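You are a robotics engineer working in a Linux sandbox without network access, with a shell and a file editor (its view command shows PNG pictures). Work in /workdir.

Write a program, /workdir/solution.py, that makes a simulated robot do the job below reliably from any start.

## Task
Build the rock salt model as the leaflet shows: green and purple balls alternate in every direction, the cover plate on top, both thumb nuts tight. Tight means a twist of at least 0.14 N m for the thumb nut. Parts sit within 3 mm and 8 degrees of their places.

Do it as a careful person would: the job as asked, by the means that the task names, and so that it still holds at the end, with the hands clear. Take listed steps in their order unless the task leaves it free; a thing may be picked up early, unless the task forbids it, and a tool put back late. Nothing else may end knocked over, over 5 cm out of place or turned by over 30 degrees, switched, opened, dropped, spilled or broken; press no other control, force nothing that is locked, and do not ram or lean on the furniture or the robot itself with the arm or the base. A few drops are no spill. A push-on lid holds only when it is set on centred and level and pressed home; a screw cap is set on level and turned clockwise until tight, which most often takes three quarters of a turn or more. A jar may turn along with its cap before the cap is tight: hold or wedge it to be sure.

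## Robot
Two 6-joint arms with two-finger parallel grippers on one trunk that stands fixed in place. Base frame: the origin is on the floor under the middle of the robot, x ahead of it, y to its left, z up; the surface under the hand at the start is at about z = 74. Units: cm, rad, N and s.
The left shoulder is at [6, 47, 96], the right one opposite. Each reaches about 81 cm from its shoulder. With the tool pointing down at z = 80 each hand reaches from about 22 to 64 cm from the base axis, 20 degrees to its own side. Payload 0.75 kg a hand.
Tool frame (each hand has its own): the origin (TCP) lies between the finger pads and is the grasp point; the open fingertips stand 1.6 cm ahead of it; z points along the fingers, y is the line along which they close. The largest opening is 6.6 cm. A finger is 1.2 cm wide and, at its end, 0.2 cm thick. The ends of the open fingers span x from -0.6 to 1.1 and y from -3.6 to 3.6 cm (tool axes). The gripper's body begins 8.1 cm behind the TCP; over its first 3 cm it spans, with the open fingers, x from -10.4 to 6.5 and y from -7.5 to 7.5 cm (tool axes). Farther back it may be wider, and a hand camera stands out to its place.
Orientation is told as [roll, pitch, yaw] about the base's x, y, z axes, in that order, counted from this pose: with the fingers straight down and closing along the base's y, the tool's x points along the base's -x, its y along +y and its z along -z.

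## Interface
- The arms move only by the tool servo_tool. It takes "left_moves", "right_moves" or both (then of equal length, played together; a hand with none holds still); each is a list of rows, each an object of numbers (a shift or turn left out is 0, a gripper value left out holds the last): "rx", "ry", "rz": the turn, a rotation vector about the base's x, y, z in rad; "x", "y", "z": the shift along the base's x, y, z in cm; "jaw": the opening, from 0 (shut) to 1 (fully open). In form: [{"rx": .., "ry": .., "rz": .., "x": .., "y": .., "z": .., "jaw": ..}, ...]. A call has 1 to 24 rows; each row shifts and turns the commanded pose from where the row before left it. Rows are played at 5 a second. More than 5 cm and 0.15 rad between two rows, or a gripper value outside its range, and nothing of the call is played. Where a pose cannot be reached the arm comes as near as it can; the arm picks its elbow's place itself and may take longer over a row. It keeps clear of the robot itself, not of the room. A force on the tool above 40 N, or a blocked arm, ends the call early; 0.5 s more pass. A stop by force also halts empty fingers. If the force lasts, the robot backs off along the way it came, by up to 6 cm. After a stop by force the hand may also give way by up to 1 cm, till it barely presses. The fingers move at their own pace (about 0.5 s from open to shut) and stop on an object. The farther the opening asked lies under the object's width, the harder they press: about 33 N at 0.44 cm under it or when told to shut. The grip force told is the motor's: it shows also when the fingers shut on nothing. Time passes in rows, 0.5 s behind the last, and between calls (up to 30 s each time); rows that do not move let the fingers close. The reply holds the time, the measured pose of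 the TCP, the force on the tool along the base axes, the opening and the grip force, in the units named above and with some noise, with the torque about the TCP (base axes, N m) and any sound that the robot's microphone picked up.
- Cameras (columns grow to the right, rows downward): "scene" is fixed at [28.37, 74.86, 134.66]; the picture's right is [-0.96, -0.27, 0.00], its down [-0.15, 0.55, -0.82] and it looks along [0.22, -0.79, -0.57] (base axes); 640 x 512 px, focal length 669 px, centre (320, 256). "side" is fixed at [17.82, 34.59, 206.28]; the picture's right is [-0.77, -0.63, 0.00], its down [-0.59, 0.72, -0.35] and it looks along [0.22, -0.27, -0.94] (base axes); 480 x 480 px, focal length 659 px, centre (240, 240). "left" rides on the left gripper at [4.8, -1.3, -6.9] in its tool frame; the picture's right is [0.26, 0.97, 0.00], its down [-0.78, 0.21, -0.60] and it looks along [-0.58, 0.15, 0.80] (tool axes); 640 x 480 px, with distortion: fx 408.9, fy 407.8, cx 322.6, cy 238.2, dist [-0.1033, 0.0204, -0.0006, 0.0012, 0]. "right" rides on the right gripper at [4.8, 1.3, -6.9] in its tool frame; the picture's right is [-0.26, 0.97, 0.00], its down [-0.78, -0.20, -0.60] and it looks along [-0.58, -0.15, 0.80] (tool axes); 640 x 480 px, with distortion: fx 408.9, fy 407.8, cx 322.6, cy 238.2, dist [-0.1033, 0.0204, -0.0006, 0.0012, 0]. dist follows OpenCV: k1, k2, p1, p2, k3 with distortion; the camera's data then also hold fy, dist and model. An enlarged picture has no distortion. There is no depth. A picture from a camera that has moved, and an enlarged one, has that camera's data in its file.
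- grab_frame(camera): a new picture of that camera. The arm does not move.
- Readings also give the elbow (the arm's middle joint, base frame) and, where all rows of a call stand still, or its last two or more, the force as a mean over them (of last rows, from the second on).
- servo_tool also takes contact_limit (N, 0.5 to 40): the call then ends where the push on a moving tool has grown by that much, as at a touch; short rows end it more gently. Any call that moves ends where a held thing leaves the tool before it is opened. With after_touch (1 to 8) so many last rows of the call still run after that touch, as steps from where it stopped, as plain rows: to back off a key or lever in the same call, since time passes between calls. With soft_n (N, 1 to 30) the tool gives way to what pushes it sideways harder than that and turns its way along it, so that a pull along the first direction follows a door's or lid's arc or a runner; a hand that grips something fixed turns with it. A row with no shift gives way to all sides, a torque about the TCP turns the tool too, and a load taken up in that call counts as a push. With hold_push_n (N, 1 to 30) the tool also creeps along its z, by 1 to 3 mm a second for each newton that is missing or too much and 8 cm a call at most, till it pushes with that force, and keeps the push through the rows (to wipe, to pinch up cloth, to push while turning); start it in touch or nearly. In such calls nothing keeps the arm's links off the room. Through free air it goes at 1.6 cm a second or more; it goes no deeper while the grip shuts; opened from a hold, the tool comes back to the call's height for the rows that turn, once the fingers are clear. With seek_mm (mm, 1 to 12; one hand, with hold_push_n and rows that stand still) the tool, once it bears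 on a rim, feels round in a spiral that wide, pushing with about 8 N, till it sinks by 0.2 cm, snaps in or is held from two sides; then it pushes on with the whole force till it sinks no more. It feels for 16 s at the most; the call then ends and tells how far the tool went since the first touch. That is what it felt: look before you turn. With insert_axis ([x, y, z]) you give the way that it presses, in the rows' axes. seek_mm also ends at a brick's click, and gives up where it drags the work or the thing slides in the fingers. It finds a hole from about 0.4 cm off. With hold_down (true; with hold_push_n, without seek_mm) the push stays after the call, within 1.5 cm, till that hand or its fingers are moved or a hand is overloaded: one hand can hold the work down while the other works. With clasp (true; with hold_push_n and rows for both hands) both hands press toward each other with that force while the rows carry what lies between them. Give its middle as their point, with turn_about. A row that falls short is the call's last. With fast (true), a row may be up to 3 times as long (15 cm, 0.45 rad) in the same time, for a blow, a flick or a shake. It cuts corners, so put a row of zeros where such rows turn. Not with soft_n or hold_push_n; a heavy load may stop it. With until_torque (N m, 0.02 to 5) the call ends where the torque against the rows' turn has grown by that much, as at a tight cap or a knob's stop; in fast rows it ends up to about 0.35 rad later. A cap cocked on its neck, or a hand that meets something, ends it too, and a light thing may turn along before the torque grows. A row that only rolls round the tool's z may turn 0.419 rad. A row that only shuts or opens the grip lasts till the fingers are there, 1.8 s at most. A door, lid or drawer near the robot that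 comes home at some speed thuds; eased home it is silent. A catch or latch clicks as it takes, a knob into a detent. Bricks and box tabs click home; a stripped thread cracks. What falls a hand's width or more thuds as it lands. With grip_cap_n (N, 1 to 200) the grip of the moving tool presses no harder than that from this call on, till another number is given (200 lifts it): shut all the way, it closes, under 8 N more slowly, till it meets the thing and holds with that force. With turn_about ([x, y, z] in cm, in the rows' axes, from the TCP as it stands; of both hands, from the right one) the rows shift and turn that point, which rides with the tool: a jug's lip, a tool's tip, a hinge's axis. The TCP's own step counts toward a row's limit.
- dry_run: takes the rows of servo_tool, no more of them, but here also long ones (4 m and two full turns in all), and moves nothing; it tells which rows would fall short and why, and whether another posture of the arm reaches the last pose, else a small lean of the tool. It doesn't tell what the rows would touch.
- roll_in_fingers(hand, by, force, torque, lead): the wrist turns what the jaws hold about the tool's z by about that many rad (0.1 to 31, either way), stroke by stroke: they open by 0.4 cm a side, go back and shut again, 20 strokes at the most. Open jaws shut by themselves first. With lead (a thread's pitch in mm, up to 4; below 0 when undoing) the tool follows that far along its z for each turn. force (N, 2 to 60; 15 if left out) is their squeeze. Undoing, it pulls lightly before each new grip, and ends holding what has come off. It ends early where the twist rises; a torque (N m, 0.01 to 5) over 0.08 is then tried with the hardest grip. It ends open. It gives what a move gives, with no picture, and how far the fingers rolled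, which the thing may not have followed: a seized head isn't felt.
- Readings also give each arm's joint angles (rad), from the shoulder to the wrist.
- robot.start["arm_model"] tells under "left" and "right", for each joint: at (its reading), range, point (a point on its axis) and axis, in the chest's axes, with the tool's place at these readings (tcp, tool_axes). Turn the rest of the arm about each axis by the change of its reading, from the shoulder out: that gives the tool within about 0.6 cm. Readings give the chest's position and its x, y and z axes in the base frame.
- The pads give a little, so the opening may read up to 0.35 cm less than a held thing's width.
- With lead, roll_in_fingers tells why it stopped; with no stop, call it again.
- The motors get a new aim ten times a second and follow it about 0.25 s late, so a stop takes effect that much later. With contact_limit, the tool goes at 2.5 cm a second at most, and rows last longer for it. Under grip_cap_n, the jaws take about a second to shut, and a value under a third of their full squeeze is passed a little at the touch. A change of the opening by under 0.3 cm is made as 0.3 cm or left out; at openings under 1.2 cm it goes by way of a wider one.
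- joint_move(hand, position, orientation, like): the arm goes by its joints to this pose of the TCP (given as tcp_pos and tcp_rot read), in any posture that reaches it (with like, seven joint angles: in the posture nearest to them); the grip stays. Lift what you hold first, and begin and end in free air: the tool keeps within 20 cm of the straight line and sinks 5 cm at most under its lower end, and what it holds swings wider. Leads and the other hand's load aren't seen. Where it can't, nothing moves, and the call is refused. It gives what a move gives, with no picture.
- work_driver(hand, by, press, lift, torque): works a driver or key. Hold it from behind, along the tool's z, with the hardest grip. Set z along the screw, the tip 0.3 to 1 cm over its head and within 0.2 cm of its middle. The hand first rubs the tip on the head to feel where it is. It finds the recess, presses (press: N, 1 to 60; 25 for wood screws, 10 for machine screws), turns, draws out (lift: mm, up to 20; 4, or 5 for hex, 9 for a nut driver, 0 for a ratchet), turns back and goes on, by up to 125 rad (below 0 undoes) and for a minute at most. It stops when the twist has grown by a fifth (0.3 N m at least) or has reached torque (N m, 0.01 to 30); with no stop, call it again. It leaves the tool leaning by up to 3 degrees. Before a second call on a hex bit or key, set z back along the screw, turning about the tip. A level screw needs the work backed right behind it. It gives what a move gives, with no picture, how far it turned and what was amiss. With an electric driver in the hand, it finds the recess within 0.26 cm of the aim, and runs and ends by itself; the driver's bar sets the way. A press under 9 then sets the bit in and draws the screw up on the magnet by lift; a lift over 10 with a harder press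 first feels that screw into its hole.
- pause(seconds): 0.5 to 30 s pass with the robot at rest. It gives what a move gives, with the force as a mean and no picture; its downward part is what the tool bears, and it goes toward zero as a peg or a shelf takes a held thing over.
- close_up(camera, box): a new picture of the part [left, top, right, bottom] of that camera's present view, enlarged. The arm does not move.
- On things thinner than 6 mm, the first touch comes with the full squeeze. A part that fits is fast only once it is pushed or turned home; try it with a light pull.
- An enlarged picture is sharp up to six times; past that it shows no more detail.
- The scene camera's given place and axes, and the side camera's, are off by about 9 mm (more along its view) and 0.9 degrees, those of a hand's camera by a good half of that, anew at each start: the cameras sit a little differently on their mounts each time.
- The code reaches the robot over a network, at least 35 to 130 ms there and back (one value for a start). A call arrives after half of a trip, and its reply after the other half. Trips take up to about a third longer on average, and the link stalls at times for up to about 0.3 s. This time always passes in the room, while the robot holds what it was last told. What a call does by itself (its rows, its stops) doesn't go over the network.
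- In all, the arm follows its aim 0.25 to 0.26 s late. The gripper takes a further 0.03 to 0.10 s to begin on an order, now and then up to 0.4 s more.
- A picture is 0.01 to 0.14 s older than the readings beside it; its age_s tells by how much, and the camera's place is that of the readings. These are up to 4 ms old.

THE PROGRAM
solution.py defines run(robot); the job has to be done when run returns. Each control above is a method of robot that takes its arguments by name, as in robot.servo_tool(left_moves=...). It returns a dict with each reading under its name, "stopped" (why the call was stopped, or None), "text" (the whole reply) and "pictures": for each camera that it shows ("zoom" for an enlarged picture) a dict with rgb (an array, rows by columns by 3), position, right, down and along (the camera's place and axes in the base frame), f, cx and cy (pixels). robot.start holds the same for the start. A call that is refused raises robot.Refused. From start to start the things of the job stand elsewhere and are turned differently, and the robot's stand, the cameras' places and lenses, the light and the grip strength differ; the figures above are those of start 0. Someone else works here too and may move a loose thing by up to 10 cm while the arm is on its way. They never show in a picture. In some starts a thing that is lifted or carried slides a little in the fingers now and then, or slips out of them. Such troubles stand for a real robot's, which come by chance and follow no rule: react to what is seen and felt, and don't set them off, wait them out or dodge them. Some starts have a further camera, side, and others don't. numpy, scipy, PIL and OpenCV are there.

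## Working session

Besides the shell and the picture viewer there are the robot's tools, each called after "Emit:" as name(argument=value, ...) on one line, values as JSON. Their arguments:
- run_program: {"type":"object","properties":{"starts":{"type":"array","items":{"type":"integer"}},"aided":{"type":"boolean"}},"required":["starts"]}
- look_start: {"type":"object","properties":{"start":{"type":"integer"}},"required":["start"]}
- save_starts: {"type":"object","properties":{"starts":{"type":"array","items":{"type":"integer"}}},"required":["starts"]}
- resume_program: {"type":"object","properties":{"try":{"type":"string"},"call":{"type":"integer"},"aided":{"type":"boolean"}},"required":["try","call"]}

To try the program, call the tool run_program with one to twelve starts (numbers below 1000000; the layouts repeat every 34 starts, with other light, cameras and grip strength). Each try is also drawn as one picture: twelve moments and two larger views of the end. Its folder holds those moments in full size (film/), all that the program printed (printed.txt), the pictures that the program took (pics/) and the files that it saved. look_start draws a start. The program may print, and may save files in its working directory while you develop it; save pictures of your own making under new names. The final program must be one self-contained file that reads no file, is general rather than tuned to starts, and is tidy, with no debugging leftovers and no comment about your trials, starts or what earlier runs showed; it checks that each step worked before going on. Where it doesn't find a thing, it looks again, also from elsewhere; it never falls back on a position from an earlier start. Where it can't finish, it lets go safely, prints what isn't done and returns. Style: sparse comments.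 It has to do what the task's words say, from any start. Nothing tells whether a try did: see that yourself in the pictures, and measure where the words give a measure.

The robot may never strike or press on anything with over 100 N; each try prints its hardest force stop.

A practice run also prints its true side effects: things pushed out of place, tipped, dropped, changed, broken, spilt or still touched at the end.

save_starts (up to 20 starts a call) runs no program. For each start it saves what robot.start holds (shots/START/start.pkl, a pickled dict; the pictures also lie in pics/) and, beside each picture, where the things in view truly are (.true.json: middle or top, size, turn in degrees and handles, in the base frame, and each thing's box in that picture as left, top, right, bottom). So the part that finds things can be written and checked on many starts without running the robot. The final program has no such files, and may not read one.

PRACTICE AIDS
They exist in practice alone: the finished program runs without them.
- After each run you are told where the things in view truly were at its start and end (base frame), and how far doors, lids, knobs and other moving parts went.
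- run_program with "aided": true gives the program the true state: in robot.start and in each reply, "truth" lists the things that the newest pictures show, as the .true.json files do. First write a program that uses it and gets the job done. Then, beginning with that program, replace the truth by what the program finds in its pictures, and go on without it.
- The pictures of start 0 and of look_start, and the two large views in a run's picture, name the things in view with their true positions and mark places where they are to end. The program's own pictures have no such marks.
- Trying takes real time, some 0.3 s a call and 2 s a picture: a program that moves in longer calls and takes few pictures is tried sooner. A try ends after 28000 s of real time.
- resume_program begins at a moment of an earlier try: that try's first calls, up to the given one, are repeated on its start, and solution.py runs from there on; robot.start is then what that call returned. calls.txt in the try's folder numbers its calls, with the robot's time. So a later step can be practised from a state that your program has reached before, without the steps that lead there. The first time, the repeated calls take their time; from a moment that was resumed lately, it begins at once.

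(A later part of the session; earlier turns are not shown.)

```bash
cd /workdir; sed -n 300,600p src/50_job.py; cat dev/full.py dev/hook.py dev/ev.sh dev/show.sh
```

```text
    def confirm(self, corner):
        """Whether the last ball on this rod shows at its seat."""
        stack = self.progress.stacks[corner]
        seat = self.stand.rod(corner, Stand.FIRST_LEVEL + (len(stack) - 1) * Stand.LEVEL)
        for swing in (0, 30, -30):
            view = self.observe(self.stand.p + UP * 5, 24, 22, swing)
            if not self.sight_stand(view):
                self.find_stand()
                continue
            eye, radius = (view.p - self.stand.p) @ self.stand.R, Ball.RADIUS[stack[-1]]
            toward = unit(eye - seat)
            points = seat + radius * np.concatenate([np.cos(a) * toward + np.sin(a) * around(toward, 16)
                                                     for a in (.3, .6, .9)])
            points = points[visible(eye, points, [ball for ball in self.stand.balls() if norm(ball[0] - seat) > .1])]
            local = view.local(self.stand.world(points))
            pixels = view.pixels(local[self.unhidden(view, local)])
            if len(pixels) > 10:
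                self.cover = view.sample(pixels, colour_mask(view, stack[-1]).astype(np.float32)).mean()
                if self.cover > .6:
                    return True
        return False

    def add(self, thing, corner):
        take, fit = self.plan(thing, corner)
        if isinstance(thing, Plate):
            # The plate will hide the stand, so the stand is sighted first, from the same posture.
            for _ in range(2):
                self.travel(self.stand.world(self.stand.tip(corner)) + UP * 1.8 - fit @ self.TIP, fit)
                if self.sight_stand(self.look()):
                    break
                self.find_stand()
        done = self.pick(thing, take) and self.thread(corner, fit)
        self.put_back()
        return done

    def add_ball(self, colour, corner):
        for _ in range(5):
            if self.add(self.find_ball(colour), corner):
                self.progress.stacks[corner].append(colour)
                if self.confirm(corner):
                    return
                self.progress.stacks[corner].pop()
            self.balls = []
        raise Failed(f"a {colour} ball isn't on its rod")

    def add_plate(self):
        for _ in range(4):
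            plate = self.find_part(Plate)
            if plate and self.add(plate, (0, 0)):
                self.progress.covered = True
                if any(self.sight_stand(self.observe(self.stand.p + UP * Stand.PLATE_TOP, 35, 13, swing))
                       for swing in (0, 25)):
                    return
                self.progress.covered = False
        raise Failed("the cover plate isn't on the stand")

    def add_nut(self, corner):
        for _ in range(4):
            nut = self.find_part(Nut)
            if nut and self.add(nut, corner):
                self.progress.nuts[corner] = Stand.THREAD_TIP - Stand.PLATE_TOP + Nut.under - Nut.FREE
                return
        raise Failed("a thumb nut isn't on its rod")

    def nut(self, corner):
        return Nut(self.stand.world(self.stand.rod(corner, Stand.PLATE_TOP + self.progress.nuts[corner])))

    def sweep(self, corner):
        """The azimuths from which this hand can hold a nut, clear of the other one."""
        grip = self.nut(corner).p - UP * Nut.TURN_DEPTH
        others = [unit(self.nut(other).p - grip) for other in self.progress.nuts if other != corner]
        return [a for a in self.bearing(grip) + np.arange(-45, 46, 3) * DEG
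                if self.stretch(grip - attitude(a, self.TURN_TILT) @ self.TIP, attitude(a, self.TURN_TILT)) < 57.3
                and all(heading(a) @ other > -.5 for other in others)]

    def arc(self, grips, azimuths, rows):
        """Joint readings that swing the leaning hand round its fingertips, from one place and azimuth to another."""
        turns = [(t, attitude(azimuths[0] + t * (azimuths[1] - azimuths[0]), self.TURN_TILT)) for t in eased(rows)]
        return [self.posture(grips[0] + t * (grips[1] - grips[0]) - R @ self.TIP, R) for t, R in turns]

    def fingertips(self):
        p, R = self.pose()
        return p + R @ self.TIP

    def twist(self):
        return self.torque[2] - np.cross(self.fingertips() - self.pose()[0], self.force)[2] / 100

    def sight_nut(self, view, corner):
        """Measures a nut's height over the plate. Returns where to hold it, or None if it isn't where it was."""
        if self.sight_stand(view):
            nut = self.nut(corner)
            if self.sight(view, nut, .4, [.06, .1, 1e-4, 1e-4], axes=np.eye(3)[:, [2, 0, 1]]):
                self.progress.nuts[corner] = nut.p[2] - self.stand.p[2] - Stand.PLATE_TOP
                return nut.p - UP * Nut.TURN_DEPTH

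    def straddle(self, corner):
        """Sets the open fingers round a nut, at the start of the sweep. Returns whether the nut is there."""
        for swing in (20, 0, -20):
            grip = self.sight_nut(self.observe(self.nut(corner).p - UP, 42, 12, swing, height=16.5), corner)
            if grip is not None:
                R = attitude(max(self.sweep(corner)), self.TURN_TILT)
                self.travel(grip + UP * 3 - R @ self.TIP, R, Nut.width + 2, 16.5)
                self.move(grip + UP * 2 - R @ self.TIP, R, 1.)
                self.line_up(self.TIP, grip + UP * 2, R, .15)
                self.sink(1.7)
                return True
            self.find_stand()
        return False

    def strokes(self, corner):
        """Turns a nut clockwise by swinging the leaning hand round its axis. Yields the twist of each stroke.

        The swing is rehearsed with open fingers till it runs true, lest it lift the nut or drag the stand.
        Ends when the hand has to be set on anew.
        """
        sweep = self.sweep(corner)
        knots = np.linspace(max(sweep), min(sweep), 5)
        wind_up, at = knots[0] + 7 * DEG, knots[0]
        self.learn(1)
        grips = np.tile(self.fingertips(), (5, 1))
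        last, lean, true, misses = grips[0].copy(), None, False, 0
        while misses < 8:
            back = self.arc([last, grips[0]], [at, wind_up], 16) + self.arc(grips[[0, 0]], [wind_up, knots[0]], 5)
            places = [None if self.follow(back, learn=0) else self.sight_nut(self.look(), corner)]
            if places[0] is None:
                return
            tips, twists = [self.fingertips()], []
            miss = tips[0] - places[0]
            live = true and norm(miss) < .3
            if live:
                self.jaws(0, self.FULL_FORCE if self.seated(corner) else self.SPIN_FORCE)
                if abs(self.gap + .1 - Nut.width) > .25:
                    return
            course = grips - np.outer(np.arange(5), UP) * .04 * live
            for i in range(4):
                if self.follow(self.arc(course[i:i + 2], knots[i:i + 2], 6), learn=0):
                    return
                tips.append(self.fingertips())
                twists.append(self.twist())
                if lean is None:
                    places.append(self.sight_nut(self.look(), corner))
            last, at = course[-1], knots[-1]
            if lean is None:
                if any(place is None for place in places):
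                    return
                lean = np.array(places) - places[0]
            errors = np.array(tips) - tips[0] - lean
            self.note(corner, live, miss, errors, twists, lean)
            if live:
                self.jaws(Nut.width + 2)
                misses = 0
                yield np.array(twists)
            else:
                true, misses = norm(errors).max() < .25, misses + 1
                grips -= (.4 if true else .8) * errors
            grips -= (.35 if true else .8) * miss

    def note(self, *a):
        pass

    def seated(self, corner):
        return self.progress.nuts[corner] < Nut.under + .1

    def nip_up(self, corner):
        """Gives a seated nut a last short turn, eased by the fingertips holding the plate down beside it.

        That leaves it tighter than the pads' friction alone can. Returns whether it was done.
        """
        middle = min(self.sweep(corner)[4:-4], key=lambda a: abs(wrap(a - self.stand.pose[3] + np.pi / 4, np.pi / 2)))
        wind_up, start, end = middle + np.array([19, 12, -12]) * DEG
        self.learn(1)
        last, grip, at = self.fingertips(), self.fingertips(), np.arctan2(*self.pose()[1][1::-1, 2])
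        for _ in range(5):
            self.follow(self.arc([last, grip], [at, wind_up], 14) + self.arc([grip] * 2, [wind_up, start], 5), learn=0)
            place = self.sight_nut(self.look(), corner)
            if place is None:
                return False
            miss = self.fingertips() - place
            if norm(miss) < .2:
                break
            last, grip, at = grip, grip - .7 * miss, start
        else:
            return False
        self.jaws(Nut.width + .4)
        self.follow(self.arc([grip, grip - UP], [start] * 2, 6), learn=0)
        done = abs(self.fingertips()[2] - self.stand.p[2] - Stand.PLATE_TOP) < .25
        if done:
            self.jaws(0, self.FULL_FORCE)
            done = not self.follow(self.arc([grip - UP] * 2, [start, end], 8), learn=0)
            self.jaws(Nut.width + .5)
        self.move(self.pose()[0] + UP * 1.5, pace=.5)
        return done

    def tighten(self, corner):
        """Runs a nut down with a light grip and tightens it with the full one. Returns False if it comes off.

        The fingers slip before the thread can strip. The twist is told against that of the free-running strokes.
        """
        free, tight, count = [], 0, 0
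        for _ in range(5):
            if not self.straddle(corner):
                return False
            for twists in self.strokes(corner) if tight < 3 else ():
                count += 1
                if self.seated(corner) and len(free) > 2:
                    tight += np.mean(twists - np.median(free, 0)) > self.TIGHT
                else:
                    free.append(twists)
                if tight == 3 or count > 45:
                    break
            done = tight == 3 and self.nip_up(corner)
            self.jaws(Nut.width + 2)
            self.move(self.pose()[0] + UP * 4, pace=2.)
            if done:
                return True
            if count > 45 and tight < 3:
                break
        raise Failed("a thumb nut isn't tight")


def prepare(hands):
    for hand in hands:
        hand.stand = hands[0].stand
        if not any(hand.survey() for _ in range(3)):
            raise Failed(f"the {hand.side} hand can't make sense of its pictures")
        hand.park()


def fasten(hands, corner):
    right, progress = hands[1], hands[1].progress
    for _ in range(3):
        if corner not in progress.nuts:
            right.add_nut(corner)
        turner = max(hands, key=lambda hand: len(hand.sweep(corner)) + 2 * (hand is right))
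        if turner is not right:
            right.park()
        tight = turner.tighten(corner)
        turner.park()
        if tight:
            progress.tight.append(corner)
            return
        del progress.nuts[corner]
    raise Failed("a thumb nut doesn't stay on its rod")


def build(hands, progress):
    left, right = hands
    for step, (corners, colour) in enumerate(Stand.STEPS):
        for hand, corner in zip(hands, sorted(corners, key=lambda c: -left.stand.world(left.stand.rod(c))[1])):
            if len(progress.stacks[corner]) <= step // 2:
                hand.add_ball(colour, corner)
                hand.park()
    if not progress.covered:
        right.add_plate()
    for corner in sorted(Stand.THREADED, key=lambda c: -norm(right.stand.world(right.stand.rod(c)) - right.shoulder)):
        if corner not in progress.tight:
            fasten(hands, corner)


def run(robot):
    progress = Progress()
    hands = [Worker(robot, side, progress) for side in ("left", "right")]
    try:
        prepare(hands)
        build(hands, progress)
        print("The rock salt model is built.")
    except (Failed, robot.Refused) as trouble:
        print(f"Not finished: {trouble}.")
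        for hand in hands:
            hand.put_back()
            hand.park()

def tt(robot, name, p):
    ts = things(robot, name)
    if not ts: return ''
    t = min(ts, key=lambda t: norm(t['centre'] - p))
    return 'T%s y%d t%d' % (t['centre'], t['yaw'], t['tilt'])
def spy(name, before=None, after=None):
    old = getattr(Worker, name)
    def new(self, *a, **k):
        if before: log('#%d' % self.robot.n, self.side[0], name, before(self, *a, **k))
        tag = getattr(self, 'tag', ''); self.tag = name
        r = old(self, *a, **k)
        self.tag = tag
        if after:
            s = after(self, r, *a, **k)
            if s is not None: log('  #%d' % self.robot.n, self.side[0], name, s)
        return r
    setattr(Worker, name, new)
def azt(R): return '(%d,%d)' % (np.arctan2(R[1, 2], R[0, 2]) / DEG, np.arccos(-R[2, 2]) / DEG)
def kind(t): return t.name.split()[-1] if hasattr(t, 'name') else 'stand'
spy('survey', after=lambda s, r: (r, len(s.balls), '%.2f' % getattr(s, 'misfit', -1), s.cal[:9] / DEG, '%.2f' % s.table, s.stand.pose[:4]))
spy('scan', lambda s, *a: '')
spy('find_stand', after=lambda s, r: s.stand.pose[:4])
spy('plan', after=lambda s, r, t, c: '%s %s %s %s %s' % (t.name, c, t.p, azt(r[0]), azt(r[1])))
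spy('locate', after=lambda s, r, v, t: '%s %s %s' % (r, t.p, tt(s.robot, kind(t), t.p)))
spy('pick', after=lambda s, r, t, R: '%s %s gap %.2f' % (r, getattr(s, 'miss', ''), s.gap))
spy('sight_load', after=lambda s, r, v: '%s grip %s lean %s q %.2f gap %.2f at %s %s' % (r, s.grip[0], s.load.pose[4:] / DEG, getattr(s, 'share', 0), s.gap, (s.load.p - s.stand.p) @ s.stand.R, tt(s.robot, kind(s.load), s.load.p)))
spy('sight_stand', after=lambda s, r, v: None if s.tag == 'sight_nut' and r else '%s q %.2f %s' % (r, s.share, s.stand.pose[:4]))
spy('thread', after=lambda s, r, *a: (r, s.miss))
spy('confirm', after=lambda s, r, *a: (r, getattr(s, 'cover', None)))
spy('sight_nut', after=lambda s, r, v, c: None if r is not None else 'FAIL q %.2f' % s.share)
spy('tighten', lambda s, c: (c, len(s.sweep(c))), lambda s, r, c: (r, tt(s.robot, 'nut', s.nut(c).p)))
def relyaw(s, c):
    n, p = things(s.robot, 'nut'), things(s.robot, 'plate')
    return [int(x['yaw'] - p[0]['yaw']) for x in sorted(n, key=lambda t: norm(t['centre'] - s.nut(c).p))] if n and p else None
def nipped(s, r, c):
    s.look(); return (r, relyaw(s, c))
spy('nip_up', lambda s, c: relyaw(s, c), nipped)
def note(s, c, live, miss, errors, twists, lean):
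    if not getattr(s, 'leaned', None) is lean: s.leaned = lean; log('   lean', np.round(lean[1:] * 100).astype(int).tolist())
    log('  #%d %s %s h %.2f m %s e %s tw %s g %.0f %s|%s' % (s.robot.n, s.side[0], 'L' if live else 'd', s.progress.nuts[c], str(np.round(miss * 100).astype(int).tolist()).replace(' ', ''),
        str(np.round(errors[1:] * 100).astype(int).tolist()).replace(' ', ''), str(np.round(np.array(twists) * 100).astype(int).tolist()).replace(' ', ''), s.reply[s.side + '_grip_force'],
        tt(s.robot, 'nut', s.nut(c).p), tt(s.robot, 'plate', s.nut(c).p)))
Worker.note = note
HANDS, STATES = [], {}
_init = Worker.__init__
def init(self, *a):
    _init(self, *a); HANDS.append(self)
Worker.__init__ = init
def checkpoint(name):
    old = getattr(Worker, name)
    def new(self, *a, **k):
        keep = lambda h: {k: v for k, v in h.__dict__.items() if k in ('cal', 'table', 'drag', 'goal', 'q', 'board', 'origin', 'gap')}
        STATES[self.robot.n] = pickle.dumps(dict(name=name, side=self.side, args=a, progress=self.progress.__dict__, time=self.robot.time,
            hands={h.side: dict(keep(h), stand=h.stand.pose, balls=[(b.colour, b.p) for b in h.balls]) for h in HANDS}))
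        log('#%d CHECK' % self.robot.n, self.side[0], name, a)
        return old(self, *a, **k)
    setattr(Worker, name, new)
for name in ('add_ball', 'add_plate', 'add_nut', 'tighten'): checkpoint(name)
_run = run
def run(robot):
    robot = Tap(robot)
    try: _run(robot)
    finally: dump(robot, states=STATES); log('END', robot.n, robot.time, len(SHOTS))


import pickle, time
np.set_printoptions(precision=2, suppress=True, linewidth=200, legacy='1.25')
LOG = open('log.txt', 'w')
SHOTS = []
def log(*a):
    print(*a, file=LOG, flush=True)
class Tap:
    def __init__(s, robot):
        s.robot = robot; s.start = robot.start; s.Refused = robot.Refused; s.n = getattr(Tap, "first", 0); s.truth = robot.start.get('truth'); s.time = 0
    def __getattr__(s, name):
        def call(**kw):
            r = getattr(s.robot, name)(**kw); s.n += 1
            if r.get('truth'): s.truth = r['truth']
            s.time = r.get('time_s', s.time); s.last = r
            if r.get('stopped'): log('  #%d STOP' % s.n, r['stopped'])
            if 'sound' in r.get('text', '').lower() or 'heard' in r.get('text', '').lower(): log('  #%d TEXT' % s.n, [l for l in r['text'].split('\n') if 'sound' in l.lower() or 'heard' in l.lower()])
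            return r
        return call
def things(robot, name):
    t = robot.truth; t = t['things'] if isinstance(t, dict) else t
    return [x for x in t or [] if name in x['name']]
_look = Hand.look
def look(self, *a, **k):
    v = _look(self, *a, **k); v.n = self.robot.n
    pic = list(self.robot.last['pictures'].values())[0]
    SHOTS.append(dict(n=v.n, side=self.side, q=v.q, gap=v.gap, cal=self.cal.copy(), table=self.table, tag=getattr(self, 'tag', ''), truth=self.robot.truth,
                      pic={k: x for k, x in pic.items() if k != 'rgb'}))
    return v
Hand.look = look
def dump(robot, **more):
    pickle.dump(dict(start={k: v for k, v in robot.start.items() if k != 'pictures'}, pics={c: {k: x for k, x in p.items() if k != 'rgb'} for c, p in robot.start['pictures'].items()}, shots=SHOTS, **more), open('shots.pkl', 'wb'))
#!/bin/bash
# unusual events of runs
for d in "$@"; do echo "== $d $(tail -1 $d/printed.txt)"; grep -E "STOP|False|FAIL|find_stand" $d/log.txt | grep -v "^  #[0-9]\{1,2\} . find_stand" | sed -e 's/T\[/[/g; s/, /,/g; s/  */ /g; s/the commanded pose is now the measured one//' | cut -c1-${W:-120} | head -${N:-6}; done
show () 
{ 
    awk -v a=$2 -v b=$3 '{match($0,/#[0-9]+/); n=substr($0,RSTART+1,RLENGTH-1)+0; if(n>=a&&n<=b)print}' runs/$1/log.txt | sed -e 's/T\[/[/g; s/, /,/g; s/  */ /g' | cut -c1-${4:-140}
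}
show "$@"
```

```bash
cd /workdir; N=14 dev/ev.sh runs/048_*
```

```text
== runs/048_start202 The rock salt model is built.
== runs/048_start205 The rock salt model is built.
 #321 l sight_stand False q 0.00 [52.53 1.25 75.64 0.01]
 #325 l find_stand [52.53 1.22 75.67 0. ]
 #327 l sight_stand False q 0.00 [52.53 1.22 75.67 0. ]
 #331 l find_stand [52.5 1.21 75.69 0. ]
 #333 l sight_stand False q 0.00 [52.5 1.21 75.69 0. ]
 #337 l find_stand [52.51 1.19 75.71 0. ]
 #339 l sight_stand False q 0.00 [52.51 1.19 75.71 0. ]
 #343 l find_stand [52.51 1.22 75.66 0. ]
 #345 l sight_stand False q 0.00 [52.51 1.22 75.66 0. ]
 #349 l find_stand [52.53 1.21 75.69 0. ]
 #351 l sight_stand False q 0.00 [52.53 1.21 75.69 0. ]
 #355 l find_stand [52.57 1.22 75.61 0. ]
 #357 l sight_stand False q 0.00 [52.57 1.22 75.61 0. ]
 #361 l find_stand [52.56 1.18 75.68 0. ]
== runs/048_start207 The rock salt model is built.
== runs/048_start209 The rock salt model is built.
== runs/048_start211 The rock salt model is built.
 #408 r locate False [ 65.33 -18.94 76.21] [66.6,-17.6,75.5] y96 t0
 #408 r pick False [ 0.08 -0.12 -1.06] gap 3.76
== runs/048_start213 The rock salt model is built.
 #744 r sight_stand False q 0.32 [51.02 1.3 75.84 0.01]
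 #748 r find_stand [51.74 2.35 75.79 0.17]
== runs/048_start216 The rock salt model is built.
== runs/048_start219 The rock salt model is built.
 #401 r locate False [ 65.8 -21.98 76.56] [65.6,-19.3,75.5] y93 t0
 #401 r pick False [-0.06 0.08 -1.06] gap 3.60
== runs/048_start222 Not finished: a thumb nut isn't on its rod.
 #405 r thread (False,array([-0. , 0.49, 0.01]))
 #518 r thread (False,array([0.05,0.46,0.07]))
 #675 l sight_stand False q 0.53 [52.73 1.89 75.58 -0. ]
 #675 l sight_nut FAIL q 0.53
 #703 l sight_stand False q 0.55 [52.62 1.88 75.65 -0. ]
 #703 l sight_nut FAIL q 0.55
 #768 l sight_stand False q 0.54 [52.72 2.05 75.65 0.02]
 #768 l sight_nut FAIL q 0.54
 #789 l sight_stand False q 0.54 [52.81 2.11 75.71 0.06]
 #789 l sight_nut FAIL q 0.54
 #1039 STOP stopped in row 7 (right hand): the held thing left the tool; 
 #1040 r sight_load False grip [0. 0. 0.87] lean [-0.42 0.88] q 0.88 gap 0.07 at [ 15.88 -13.52 16.14] [53.4,3.5,87.4] y
 #1040 r thread (False,array([-0.09,-0.13,-0.01]))
== runs/048_start225 The rock salt model is built.
== runs/048_start228 The rock salt model is built.
 #126 l sight_stand False q 0.00 [51.58 0.81 75.61 0. ]
 #130 l find_stand [51.72 0.81 75.6 -0. ]
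== runs/048_start231 The rock salt model is built.
```

```bash
cd /workdir; grep -n "CHECK" runs/048_start222/log.txt | tail -5; tail -60 runs/048_start222/log.txt | cut -c1-200
```

```text
150:#310 CHECK r add_ball ('green', (-1, -1))
163:#333 CHECK r add_plate ()
222:#560 CHECK r add_nut ((1, 1),)
236:#594 CHECK l tighten ((1, 1),)
291:#989 CHECK r add_nut ((-1, -1),)
  #662 l L h 1.80 m [4,-2,2] e [[8,2,1],[8,-2,3],[7,-5,7],[6,-11,5]] tw [13,2,16,25] g 10 T[53.2, 2.8, 87.8] y63 t0|T[51.5, 1.0, 86.3] y0 t1
  #671 l L h 1.81 m [-4,-4,2] e [[11,3,-4],[10,3,-3],[11,1,-1],[8,-5,-2]] tw [16,5,15,20] g 10 T[53.2, 2.8, 87.8] y-27 t0|T[51.5, 1.1, 86.3] y1 t1
  #675 l sight_stand False q 0.53 [52.73  1.89 75.58 -0.  ]
  #675 l sight_nut FAIL q 0.53
   lean [[-9, 1, 4], [-4, 9, 10], [-1, 15, 10], [0, 16, 11]]
  #693 l d h 1.79 m [-6,-4,6] e [[-4,-2,4],[-14,-7,-6],[-24,-24,5],[-22,-22,10]] tw [12,5,13,17] g 0 T[53.2, 2.8, 87.8] y-27 t0|T[51.5, 1.1, 86.3] y1 t1
  #700 l d h 1.71 m [-11,-7,-2] e [[19,5,11],[2,-2,7],[4,4,8],[12,-11,7]] tw [15,3,15,13] g 0 T[53.2, 2.8, 87.8] y-27 t0|T[51.5, 1.1, 86.3] y1 t1
  #703 l sight_stand False q 0.55 [52.62  1.88 75.65 -0.  ]
  #703 l sight_nut FAIL q 0.55
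   lean [[-8, -2, 4], [-9, 4, 8], [0, 16, 4], [7, 14, 9]]
  #722 l d h 1.78 m [-13,-1,13] e [[5,-6,6],[2,-6,-2],[-16,-21,8],[-23,-29,6]] tw [15,6,15,17] g 0 T[53.2, 2.8, 87.8] y-27 t0|T[51.5, 1.1, 86.3] y1 t1
  #729 l d h 1.75 m [-7,-5,6] e [[12,12,-2],[6,0,-2],[6,1,-3],[3,1,7]] tw [16,4,15,17] g 0 T[53.2, 2.8, 87.8] y-27 t0|T[51.5, 1.1, 86.3] y1 t1
  #737 l L h 1.76 m [-2,-1,8] e [[-3,10,-3],[7,10,-1],[8,5,2],[4,0,-3]] tw [16,9,17,22] g 8 T[53.2, 2.8, 87.8] y-116 t0|T[51.5, 1.1, 86.3] y1 t1
  #746 l L h 1.78 m [-3,1,0] e [[0,9,-2],[10,10,1],[9,5,4],[6,0,-1]] tw [17,2,12,20] g 10 T[53.2, 2.9, 87.7] y153 t0|T[51.6, 1.1, 86.3] y1 t1
  #755 l L h 1.73 m [2,-2,-2] e [[3,17,7],[10,18,7],[9,11,14],[3,5,6]] tw [16,8,18,9] g 10 T[53.3, 3.0, 87.7] y63 t0|T[51.6, 1.2, 86.3] y2 t1
  #764 l L h 1.67 m [-9,-14,2] e [[4,19,-2],[18,23,-3],[17,8,2],[13,6,-5]] tw [14,5,18,21] g 8 T[53.3, 3.0, 87.7] y-27 t0|T[51.6, 1.2, 86.3] y2 t1
  #768 l sight_stand False q 0.54 [52.72  2.05 75.65  0.02]
  #768 l sight_nut FAIL q 0.54
   lean [[-10, 4, 4], [-8, 16, 4], [-1, 20, 0], [3, 18, 9]]
  #786 l d h 1.70 m [-4,9,10] e [[4,-3,14],[-9,2,-3],[-22,-29,19],[-18,-24,17]] tw [17,6,14,21] g 0 T[53.3, 3.0, 87.7] y-27 t0|T[51.6, 1.2, 86.3] y2 t1
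  #789 l sight_stand False q 0.54 [52.81  2.11 75.71  0.06]
  #789 l sight_nut FAIL q 0.54
   lean [[-14, 0, 3], [-6, 11, 8], [-1, 15, 9], [6, 17, 7]]
  #808 l d h 1.70 m [-19,-3,26] e [[11,-3,16],[-7,6,-8],[-7,-18,11],[-31,-37,17]] tw [15,9,14,18] g 0 T[53.3, 3.0, 87.7] y-27 t0|T[51.6, 1.2, 86.3] y2 t1
  #815 l d h 1.68 m [2,1,0] e [[-3,-10,6],[-2,-22,14],[-5,-8,5],[14,-7,4]] tw [15,3,16,17] g 0 T[53.3, 3.0, 87.7] y-27 t0|T[51.6, 1.2, 86.3] y2 t1
  #822 l d h 1.75 m [2,-2,-1] e [[7,6,-3],[2,17,-5],[-4,2,-1],[2,19,-2]] tw [12,10,18,16] g 0 T[53.3, 3.0, 87.7] y-27 t0|T[51.6, 1.2, 86.3] y2 t1
  #830 l L h 1.72 m [0,0,2] e [[8,5,3],[6,-3,1],[4,0,1],[3,-6,5]] tw [16,8,13,20] g 10 T[53.3, 3.0, 87.7] y-116 t0|T[51.7, 1.3, 86.3] y2 t1
  #839 l L h 1.65 m [-5,-10,5] e [[7,11,1],[9,9,-2],[12,11,-7],[8,1,-4]] tw [17,3,14,20] g 10 T[53.3, 3.1, 87.7] y154 t0|T[51.7, 1.3, 86.3] y3 t0
  #848 l L h 1.65 m [4,-4,5] e [[6,5,-4],[5,-2,-3],[5,-3,-5],[-4,-12,-4]] tw [17,6,12,22] g 8 T[53.3, 3.1, 87.6] y64 t0|T[51.6, 1.3, 86.3] y3 t0
  #857 l L h 1.63 m [1,-3,2] e [[13,8,-2],[11,-1,-2],[12,-1,-4],[6,-10,-1]] tw [16,7,16,26] g 10 T[53.3, 3.1, 87.6] y-26 t0|T[51.6, 1.3, 86.3] y3 t0
  #866 l L h 1.62 m [8,-4,11] e [[2,8,-7],[1,6,-7],[3,4,-9],[-2,-1,-6]] tw [16,8,18,25] g 10 T[53.3, 3.1, 87.6] y-116 t0|T[51.6, 1.3, 86.3] y3 t0
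  #875 l L h 1.60 m [5,-7,6] e [[6,11,0],[6,6,1],[8,4,-4],[-1,-4,-1]] tw [16,7,22,23] g 9 T[53.3, 3.1, 87.6] y153 t0|T[51.7, 1.4, 86.3] y3 t0
  #884 l L h 1.57 m [0,3,4] e [[11,2,4],[11,-1,1],[11,-3,3],[7,-10,3]] tw [16,3,14,21] g 8 T[53.3, 3.1, 87.6] y64 t0|T[51.7, 1.4, 86.3] y3 t0
  #893 l L h 1.55 m [-5,-1,2] e [[11,-3,8],[13,-7,5],[12,-3,3],[6,-14,6]] tw [19,2,15,23] g 9 T[53.3, 3.2, 87.5] y-26 t0|T[51.7, 1.4, 86.3] y4 t0
  #902 l L h 1.53 m [6,-6,11] e [[10,10,2],[8,1,2],[11,4,0],[1,-6,2]] tw [15,5,14,21] g 32 T[53.3, 3.3, 87.5] y-118 t0|T[51.7, 1.5, 86.3] y4 t0
  #911 l L h 1.52 m [1,-13,9] e [[13,19,-1],[13,14,1],[16,16,-2],[10,6,0]] tw [14,6,12,20] g 32 T[53.3, 3.3, 87.5] y151 t0|T[51.7, 1.5, 86.3] y5 t0
  #920 l L h 1.48 m [-7,-15,18] e [[15,22,0],[18,19,-4],[19,16,-5],[14,7,-5]] tw [15,5,12,20] g 31 T[53.4, 3.4, 87.5] y61 t0|T[51.8, 1.5, 86.3] y5 t0
  #929 l L h 1.47 m [1,-11,12] e [[4,13,-1],[6,10,-2],[8,8,-3],[2,0,-4]] tw [18,-1,14,18] g 32 T[53.4, 3.4, 87.4] y-29 t0|T[51.8, 1.5, 86.3] y5 t0
  #938 l L h 1.46 m [-7,-13,12] e [[13,20,-4],[14,18,-5],[17,21,-7],[16,12,-6]] tw [14,4,11,20] g 32 T[53.4, 3.5, 87.4] y-120 t0|T[51.8, 1.6, 86.3] y5 t0
  #947 l L h 1.44 m [-3,-9,11] e [[10,17,-5],[11,14,-6],[15,17,-6],[10,7,-8]] tw [16,2,19,26] g 33 T[53.4, 3.5, 87.4] y151 t0|T[51.9, 1.7, 86.3] y5 t0
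  #956 l L h 1.42 m [-8,-8,14] e [[7,14,2],[16,11,0],[16,12,0],[15,4,-1]] tw [28,21,25,40] g 32 T[53.4, 3.5, 87.4] y126 t0|T[51.9, 1.7, 86.3] y5 t0
  #965 l L h 1.42 m [-1,-11,11] e [[9,15,0],[8,9,2],[11,6,0],[5,0,3]] tw [22,18,19,34] g 32 T[53.4, 3.5, 87.4] y123 t0|T[51.9, 1.7, 86.3] y5 t0
  #974 l L h 1.42 m [2,3,13] e [[1,0,4],[2,0,7],[4,-5,3],[2,-11,4]] tw [19,16,24,34] g 32 T[53.4, 3.5, 87.4] y121 t0|T[51.9, 1.7, 86.3] y5 t0
#975 l nip_up [116, 82]
  #986 l nip_up (True, [94, 81])
  #988 l tighten (True, 'T[53.4, 3.5, 87.4] y100 t0')
#989 CHECK r add_nut ((-1, -1),)
#989 r scan 
#1007 r scan 
#1025 r scan 
  #1029 r plan thumb nut (-1, -1) [ 66.2  -11.66  76.34] (29,42) (47,42)
  #1031 r locate True [ 66.16 -11.72  76.37] T[67.1, -12.7, 75.5] y87 t0
  #1036 r locate True [ 66.14 -11.7   76.4 ] T[67.1, -12.7, 75.5] y87 t0
  #1038 r pick True [-0.09 -0.13 -0.01] gap 1.98
  #1039 STOP stopped in row 7 (right hand): the held thing left the tool; the commanded pose is now the measured one
  #1039 TEXT ['heard: thud']
  #1040 r sight_load False grip [0.   0.   0.87] lean [-0.42  0.88] q 0.88 gap 0.07 at [ 15.88 -13.52  16.14] T[53.4, 3.5, 87.4] y100 t0
  #1040 r thread (False, array([-0.09, -0.13, -0.01]))
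#1040 r scan 
END 1060 1656.6 267
```

```bash
cd /workdir; sed -n 150,240p runs/048_start222/log.txt | cut -c1-220; cat runs/048_start222/printed.txt | tail; ls runs/048_start222 | head; sed -n 1036,1062p runs/048_start222/calls.txt | cut -c1-200
```

```text
#310 CHECK r add_ball ('green', (-1, -1))
  #310 r plan green ball (-1, -1) [ 55.31 -16.95  77.31] (0,27) (47,27)
  #312 r locate True [ 55.13 -17.33  77.31] T[55.9, -18.2, 77.2] y-112 t0
  #317 r locate True [ 55.13 -17.31  77.31] T[55.9, -18.2, 77.2] y-112 t0
  #319 r pick True [-0.14 -0.14 -0.  ] gap 3.89
  #321 r sight_load True grip [-0.1  -0.01  0.49] lean [0.38 0.99] q 0.79 gap 3.89 at [-1.29 -1.64 15.29] T[50.2, -0.7, 90.9] y-63 t1
  #321 r sight_stand True q 0.81 [50.45  1.86 75.84  0.01]
  #325 r sight_load True grip [-0.1  -0.01  0.49] lean [ 0.37 -0.21] q 0.81 gap 3.89 at [-1.81 -1.65 14.66] T[49.7, -0.7, 90.3] y-63 t1
  #325 r sight_stand True q 0.84 [50.38  1.89 75.83  0.  ]
  #327 r sight_load True grip [-0.08 -0.01  0.48] lean [ 0.39 -0.43] q 0.84 gap 3.89 at [-1.67 -1.7  13.22] T[49.8, -0.7, 88.9] y-63 t1
  #330 r thread (True, array([ 0.01, -0.02, -0.81]))
  #332 r sight_stand True q 0.71 [50.43  1.9  75.82  0.01]
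  #332 r confirm (True, 0.91621906)
#333 CHECK r add_plate ()
#333 r scan 
  #337 r plan cover plate (0, 0) [ 65.87 -18.1   76.63] (-2,45) (90,45)
  #339 r sight_stand True q 0.68 [50.32  1.89 75.79 -0.02]
  #342 r locate True [ 65.81 -18.05  76.54] T[66.7, -19.1, 76.0] y-93 t0
  #347 r locate True [ 65.87 -18.07  76.59] T[66.7, -19.1, 76.0] y-93 t0
  #349 r pick True [-0.1   0.09  0.13] gap 5.50
  #352 r sight_load True grip [-0.41  0.    1.96] lean [-10.38   3.89] q 0.77 gap 5.50 at [ 0.44 -2.57 16.27] T[51.7, -2.7, 91.3] y-1 t4
  #357 r sight_load True grip [-0.48 -0.    2.07] lean [0.08 0.08] q 0.84 gap 5.50 at [-0.03  0.1  13.49] T[51.4, 0.0, 88.3] y-1 t9
  #359 r sight_load True grip [-0.13 -0.    2.63] lean [-1.57  0.52] q 0.91 gap 5.51 at [ 0.06  0.67 12.74] T[51.5, 0.3, 88.2] y-1 t1
  #368 r sight_load True grip [-0.08  0.    2.6 ] lean [ 0.04 -0.17] q 0.93 gap 5.51 at [-0.02 -0.02 13.35] T[51.4, -0.4, 88.8] y-1 t3
  #370 r sight_load True grip [-0.12 -0.    2.69] lean [ 0.99 -0.12] q 0.91 gap 5.51 at [-0.01  0.18 12.8 ] T[51.4, -0.3, 88.2] y-1 t4
  #375 r sight_load True grip [-0.08  0.    2.61] lean [0.21 0.16] q 0.93 gap 5.51 at [-0.08 -0.19 13.53] T[51.4, -0.5, 88.9] y0 t3
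  #377 r sight_load True grip [-0.08  0.    2.61] lean [ 1.33 -0.11] q 0.91 gap 5.51 at [ 0.01 -0.   12.8 ] T[51.4, -0.3, 88.2] y0 t4
  #385 r sight_load True grip [-0.12  0.    2.67] lean [ 0.04 -0.09] q 0.93 gap 5.51 at [ 0.    0.24 13.36] T[51.4, -0.2, 88.8] y0 t3
  #387 r sight_load True grip [-0.09  0.    2.62] lean [ 0.99 -0.01] q 0.93 gap 5.51 at [ 0.05  0.28 12.84] T[51.5, -0.1, 88.2] y0 t4
  #393 r sight_load True grip [-0.09  0.    2.62] lean [0.18 0.07] q 0.93 gap 5.51 at [-0.1  -0.2  13.37] T[51.3, -0.6, 88.8] y0 t3
  #395 r sight_load True grip [-0.12  0.    2.68] lean [ 1.21 -0.07] q 0.93 gap 5.51 at [-0.    0.04 12.81] T[51.4, -0.4, 88.2] y0 t4
  #402 r sight_load True grip [-0.15  0.    2.73] lean [0.18 0.06] q 0.93 gap 5.51 at [-0.01  0.31 13.46] T[51.5, -0.2, 88.8] y0 t3
  #404 r sight_load True grip [-0.16  0.    2.73] lean [ 1.1  -0.21] q 0.92 gap 5.51 at [-0.01  0.49 12.86] T[51.4, 0.0, 88.2] y0 t4
  #405 r thread (False, array([-0.  ,  0.49,  0.01]))
#411 r scan 
  #415 r plan cover plate (0, 0) [ 65.85 -18.08  76.59] (-1,45) (88,45)
  #417 r sight_stand True q 0.73 [50.27  2.   75.77 -0.06]
  #420 r locate True [ 65.86 -18.    76.57] T[66.7, -19.0, 76.0] y-92 t0
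  #425 r locate True [ 65.92 -18.    76.54] T[66.7, -19.0, 76.0] y-92 t0
  #427 r pick True [-0.07 -0.1   0.15] gap 5.51
  #430 r sight_load True grip [0.42 0.   1.94] lean [-14.81   3.07] q 0.99 gap 5.51 at [ 0.17 -3.47 15.56] T[51.3, -2.8, 91.7] y-4 t3
  #434 r sight_load True grip [ 0.4  -0.    1.97] lean [0.55 0.49] q 1.00 gap 5.51 at [-0.02 -0.02 13.43] T[51.3, 0.5, 89.5] y-4 t17
  #436 r sight_load True grip [ 0.41 -0.    1.94] lean [1.23 0.07] q 0.98 gap 5.51 at [-0.05  0.1  12.66] T[51.3, 0.7, 88.7] y-4 t17
  #438 r sight_load True grip [ 0.03 -0.    1.17] lean [6.39 0.07] q 0.99 gap 5.51 at [ 0.02 -0.25 13.03] T[51.3, 0.8, 88.4] y-4 t9
  #443 r sight_load True grip [-0.02 -0.    1.13] lean [ 0.86 -0.21] q 1.00 gap 5.51 at [ 0.02  0.03 13.61] T[51.4, 1.1, 88.9] y-5 t3
  #445 r sight_load True grip [-0.72  0.06  1.7 ] lean [ 4.78 -0.74] q 0.56 gap 5.51 at [-0.    1.02 13.1 ] T[51.4, 1.2, 88.2] y-5 t1
  #450 r sight_load True grip [-0.42  0.06  1.13] lean [-0.49  0.42] q 0.94 gap 5.51 at [-0.06 -0.78 13.57] T[51.3, 0.0, 88.6] y-5 t5
  #453 r sight_load True grip [-0.3   0.06  0.95] lean [0.3  0.22] q 0.99 gap 5.51 at [ 0.02 -0.31 13.33] T[51.4, 0.7, 88.3] y-6 t4
  #456 r sight_load True grip [-0.3   0.06  0.95] lean [ 0.32 -0.13] q 1.00 gap 5.51 at [-0.01 -0.17 13.4 ] T[51.4, 0.8, 88.4] y-5 t4
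  #458 r sight_load True grip [-0.31  0.06  0.91] lean [ 1.79 -0.53] q 0.99 gap 5.51 at [-0.08  0.18 13.08] T[51.4, 1.2, 88.1] y-5 t3
  #466 r sight_load True grip [-0.34  0.06  0.89] lean [ 0.35 -0.05] q 1.00 gap 5.51 at [-0.03  0.12 13.57] T[51.4, 1.2, 88.5] y-5 t5
  #468 r sight_load True grip [-0.4   0.06  0.81] lean [ 2.09 -0.38] q 0.98 gap 5.51 at [ 0.    0.24 13.1 ] T[51.4, 1.3, 88.0] y-5 t6
  #474 r sight_load True grip [-0.27  0.06  0.6 ] lean [0.44 0.23] q 0.99 gap 5.51 at [-0.03 -0.43 13.6 ] T[51.4, 0.9, 88.5] y-4 t8
  #484 r sight_load True grip [-0.28  0.07  0.62] lean [0.1  0.18] q 1.00 gap 5.51 at [-0.16 -0.12 13.33] T[51.3, 1.2, 88.2] y-4 t8
  #491 r sight_load True grip [-0.3   0.07  0.65] lean [-0.15 -0.19] q 1.00 gap 5.51 at [-0.09 -0.1  13.44] T[51.4, 1.1, 88.3] y-4 t8
  #498 r sight_load True grip [-0.33  0.07  0.7 ] lean [0.34 0.15] q 1.00 gap 5.51 at [-0.04 -0.12 13.55] T[51.4, 1.0, 88.4] y-5 t7
  #500 r sight_load True grip [-1.08  0.07  1.52] lean [ 2.04 -0.35] q 0.95 gap 5.51 at [-0.09  1.2  13.16] T[51.4, 1.3, 87.9] y-5 t8
  #511 r sight_load True grip [-0.88  0.07  2.28] lean [-3.15 -0.07] q 0.94 gap 5.51 at [ 0.16  0.64 12.79] T[51.5, 0.2, 88.2] y-5 t1
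  #515 r sight_load True grip [-0.87  0.07  2.28] lean [ 0.09 -0.2 ] q 0.91 gap 5.51 at [ 0.01  0.3  13.45] T[51.4, -0.1, 88.8] y-4 t2
  #517 r sight_load True grip [-0.87  0.07  2.28] lean [ 1.28 -0.44] q 0.91 gap 5.51 at [ 0.03  0.46 12.92] T[51.4, 0.0, 88.2] y-4 t4
  #518 r thread (False, array([0.05, 0.46, 0.07]))
#525 r scan 
  #529 r plan cover plate (0, 0) [ 65.91 -18.19  76.6 ] (-1,43) (86,43)
  #531 r sight_stand True q 0.81 [50.4   1.86 75.74  0.01]
  #534 r locate True [ 65.92 -18.13  76.49] T[66.8, -19.1, 76.0] y-93 t0
  #539 r locate True [ 65.96 -18.15  76.54] T[66.8, -19.1, 76.0] y-93 t0
  #541 r pick True [-0.15  0.06 -0.05] gap 5.51
  #544 r sight_load True grip [ 0.03 -0.01  0.92] lean [0.46 2.81] q 0.99 gap 5.51 at [ 0.55 -3.77 16.42] T[52.0, -2.8, 91.6] y0 t3
  #553 r sight_load True grip [ 0.04 -0.01  0.91] lean [0.26 0.07] q 0.99 gap 5.51 at [-0.06  0.05 13.38] T[51.4, 1.0, 88.6] y0 t1
  #555 r sight_load True grip [ 0.04 -0.01  0.89] lean [ 0.46 -0.11] q 0.93 gap 5.51 at [-0.08  0.03 11.95] T[51.4, 1.0, 87.2] y0 t1
  #558 r thread (True, array([-0.08,  0.03, -0.9 ]))
  #560 r sight_stand True q 0.95 [50.43  1.84 75.88  0.01]
#560 CHECK r add_nut ((1, 1),)
#560 r scan 
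  #564 r plan thumb nut (1, 1) [ 65.58 -24.45  76.33] (-10,39) (47,39)
  #566 r locate True [ 65.55 -24.48  76.37] T[66.3, -25.5, 75.5] y87 t0
  #572 r locate True [ 65.54 -24.48  76.4 ] T[66.3, -25.5, 75.5] y87 t0
  #574 r pick True [-0.05 -0.13  0.  ] gap 2.00
  #577 r sight_load True grip [ 0.22 -0.    0.78] lean [0.48 1.88] q 0.93 gap 2.00 at [ 1.92  1.73 14.87] T[53.4, 2.8, 89.8] y145 t2
  #577 r sight_stand True q 0.88 [50.4   1.84 75.85  0.01]
  #582 r sight_load True grip [0.23 0.   0.76] lean [-0.18 -0.39] q 0.92 gap 2.00 at [ 1.58  1.63 14.03] T[53.1, 2.7, 89.0] y145 t1
  #582 r sight_stand True q 0.86 [50.35  1.81 75.82  0.01]
  #585 r sight_load True grip [ 0.21 -0.    0.76] lean [ 0.47 -0.34] q 0.90 gap 2.00 at [ 1.63  1.73 13.31] T[53.1, 2.8, 88.2] y145 t2
  #588 r sight_load True grip [ 0.22 -0.    0.76] lean [ 0.74 -0.45] q 0.92 gap 2.00 at [ 1.71  1.73 13.28] T[53.2, 2.8, 88.2] y145 t2
  #591 r sight_load True grip [ 0.2  -0.    0.77] lean [-0.78  0.52] q 0.88 gap 1.99 at [ 1.73  1.73 12.96] T[53.2, 2.7, 87.9] y145 t0
  #593 r thread (True, array([ 0.06,  0.05, -0.53]))
#594 CHECK l tighten ((1, 1),)
#594 l tighten ((1, 1), 31)
   lean [[-14, 3, 4], [-6, 8, 10], [0, 16, 6], [4, 14, 7]]
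  #611 l d h 1.91 m [-11,-13,21] e [[8,8,-2],[-10,-3,-10],[-15,-9,1],[-19,-20,1]] tw [14,6,14,20] g 0 T[53.2, 2.7, 87.9] y145 t0|T[51.4, 1.0, 86.3] y0 t1
  #618 l d h 1.85 m [-5,-1,-9] e [[11,-8,10],[4,-4,7],[0,-10,10],[1,-6,16]] tw [14,3,12,13] g 0 T[53.2, 2.7, 87.9] y145 t0|T[51.4, 1.0, 86.3] y0 t1
Not finished: a thumb nut isn't on its rod.
calls.txt
film
film.png
log.txt
pics
printed.txt
shots.pkl
solution.py
1036 1617.8 s grab_frame
1037 1619.1 s servo_tool
1038 1620.7 s servo_tool
1039 1623.1 s servo_tool
1040 1623.2 s grab_frame
1041 1625.1 s servo_tool
1042 1625.2 s grab_frame
1043 1627.3 s servo_tool
1044 1627.3 s grab_frame
1045 1630.1 s servo_tool
1046 1630.1 s grab_frame
1047 1634.2 s servo_tool
1048 1634.3 s grab_frame
1049 1639.7 s servo_tool
1050 1639.8 s grab_frame
1051 1643.7 s servo_tool
1052 1643.7 s grab_frame
1053 1645.8 s servo_tool
1054 1645.9 s grab_frame
1055 1649.0 s servo_tool
1056 1649.0 s grab_frame
1057 1652.9 s servo_tool
1058 1653.0 s grab_frame
1059 1654.1 s servo_tool
1060 1656.6 s servo_tool
```

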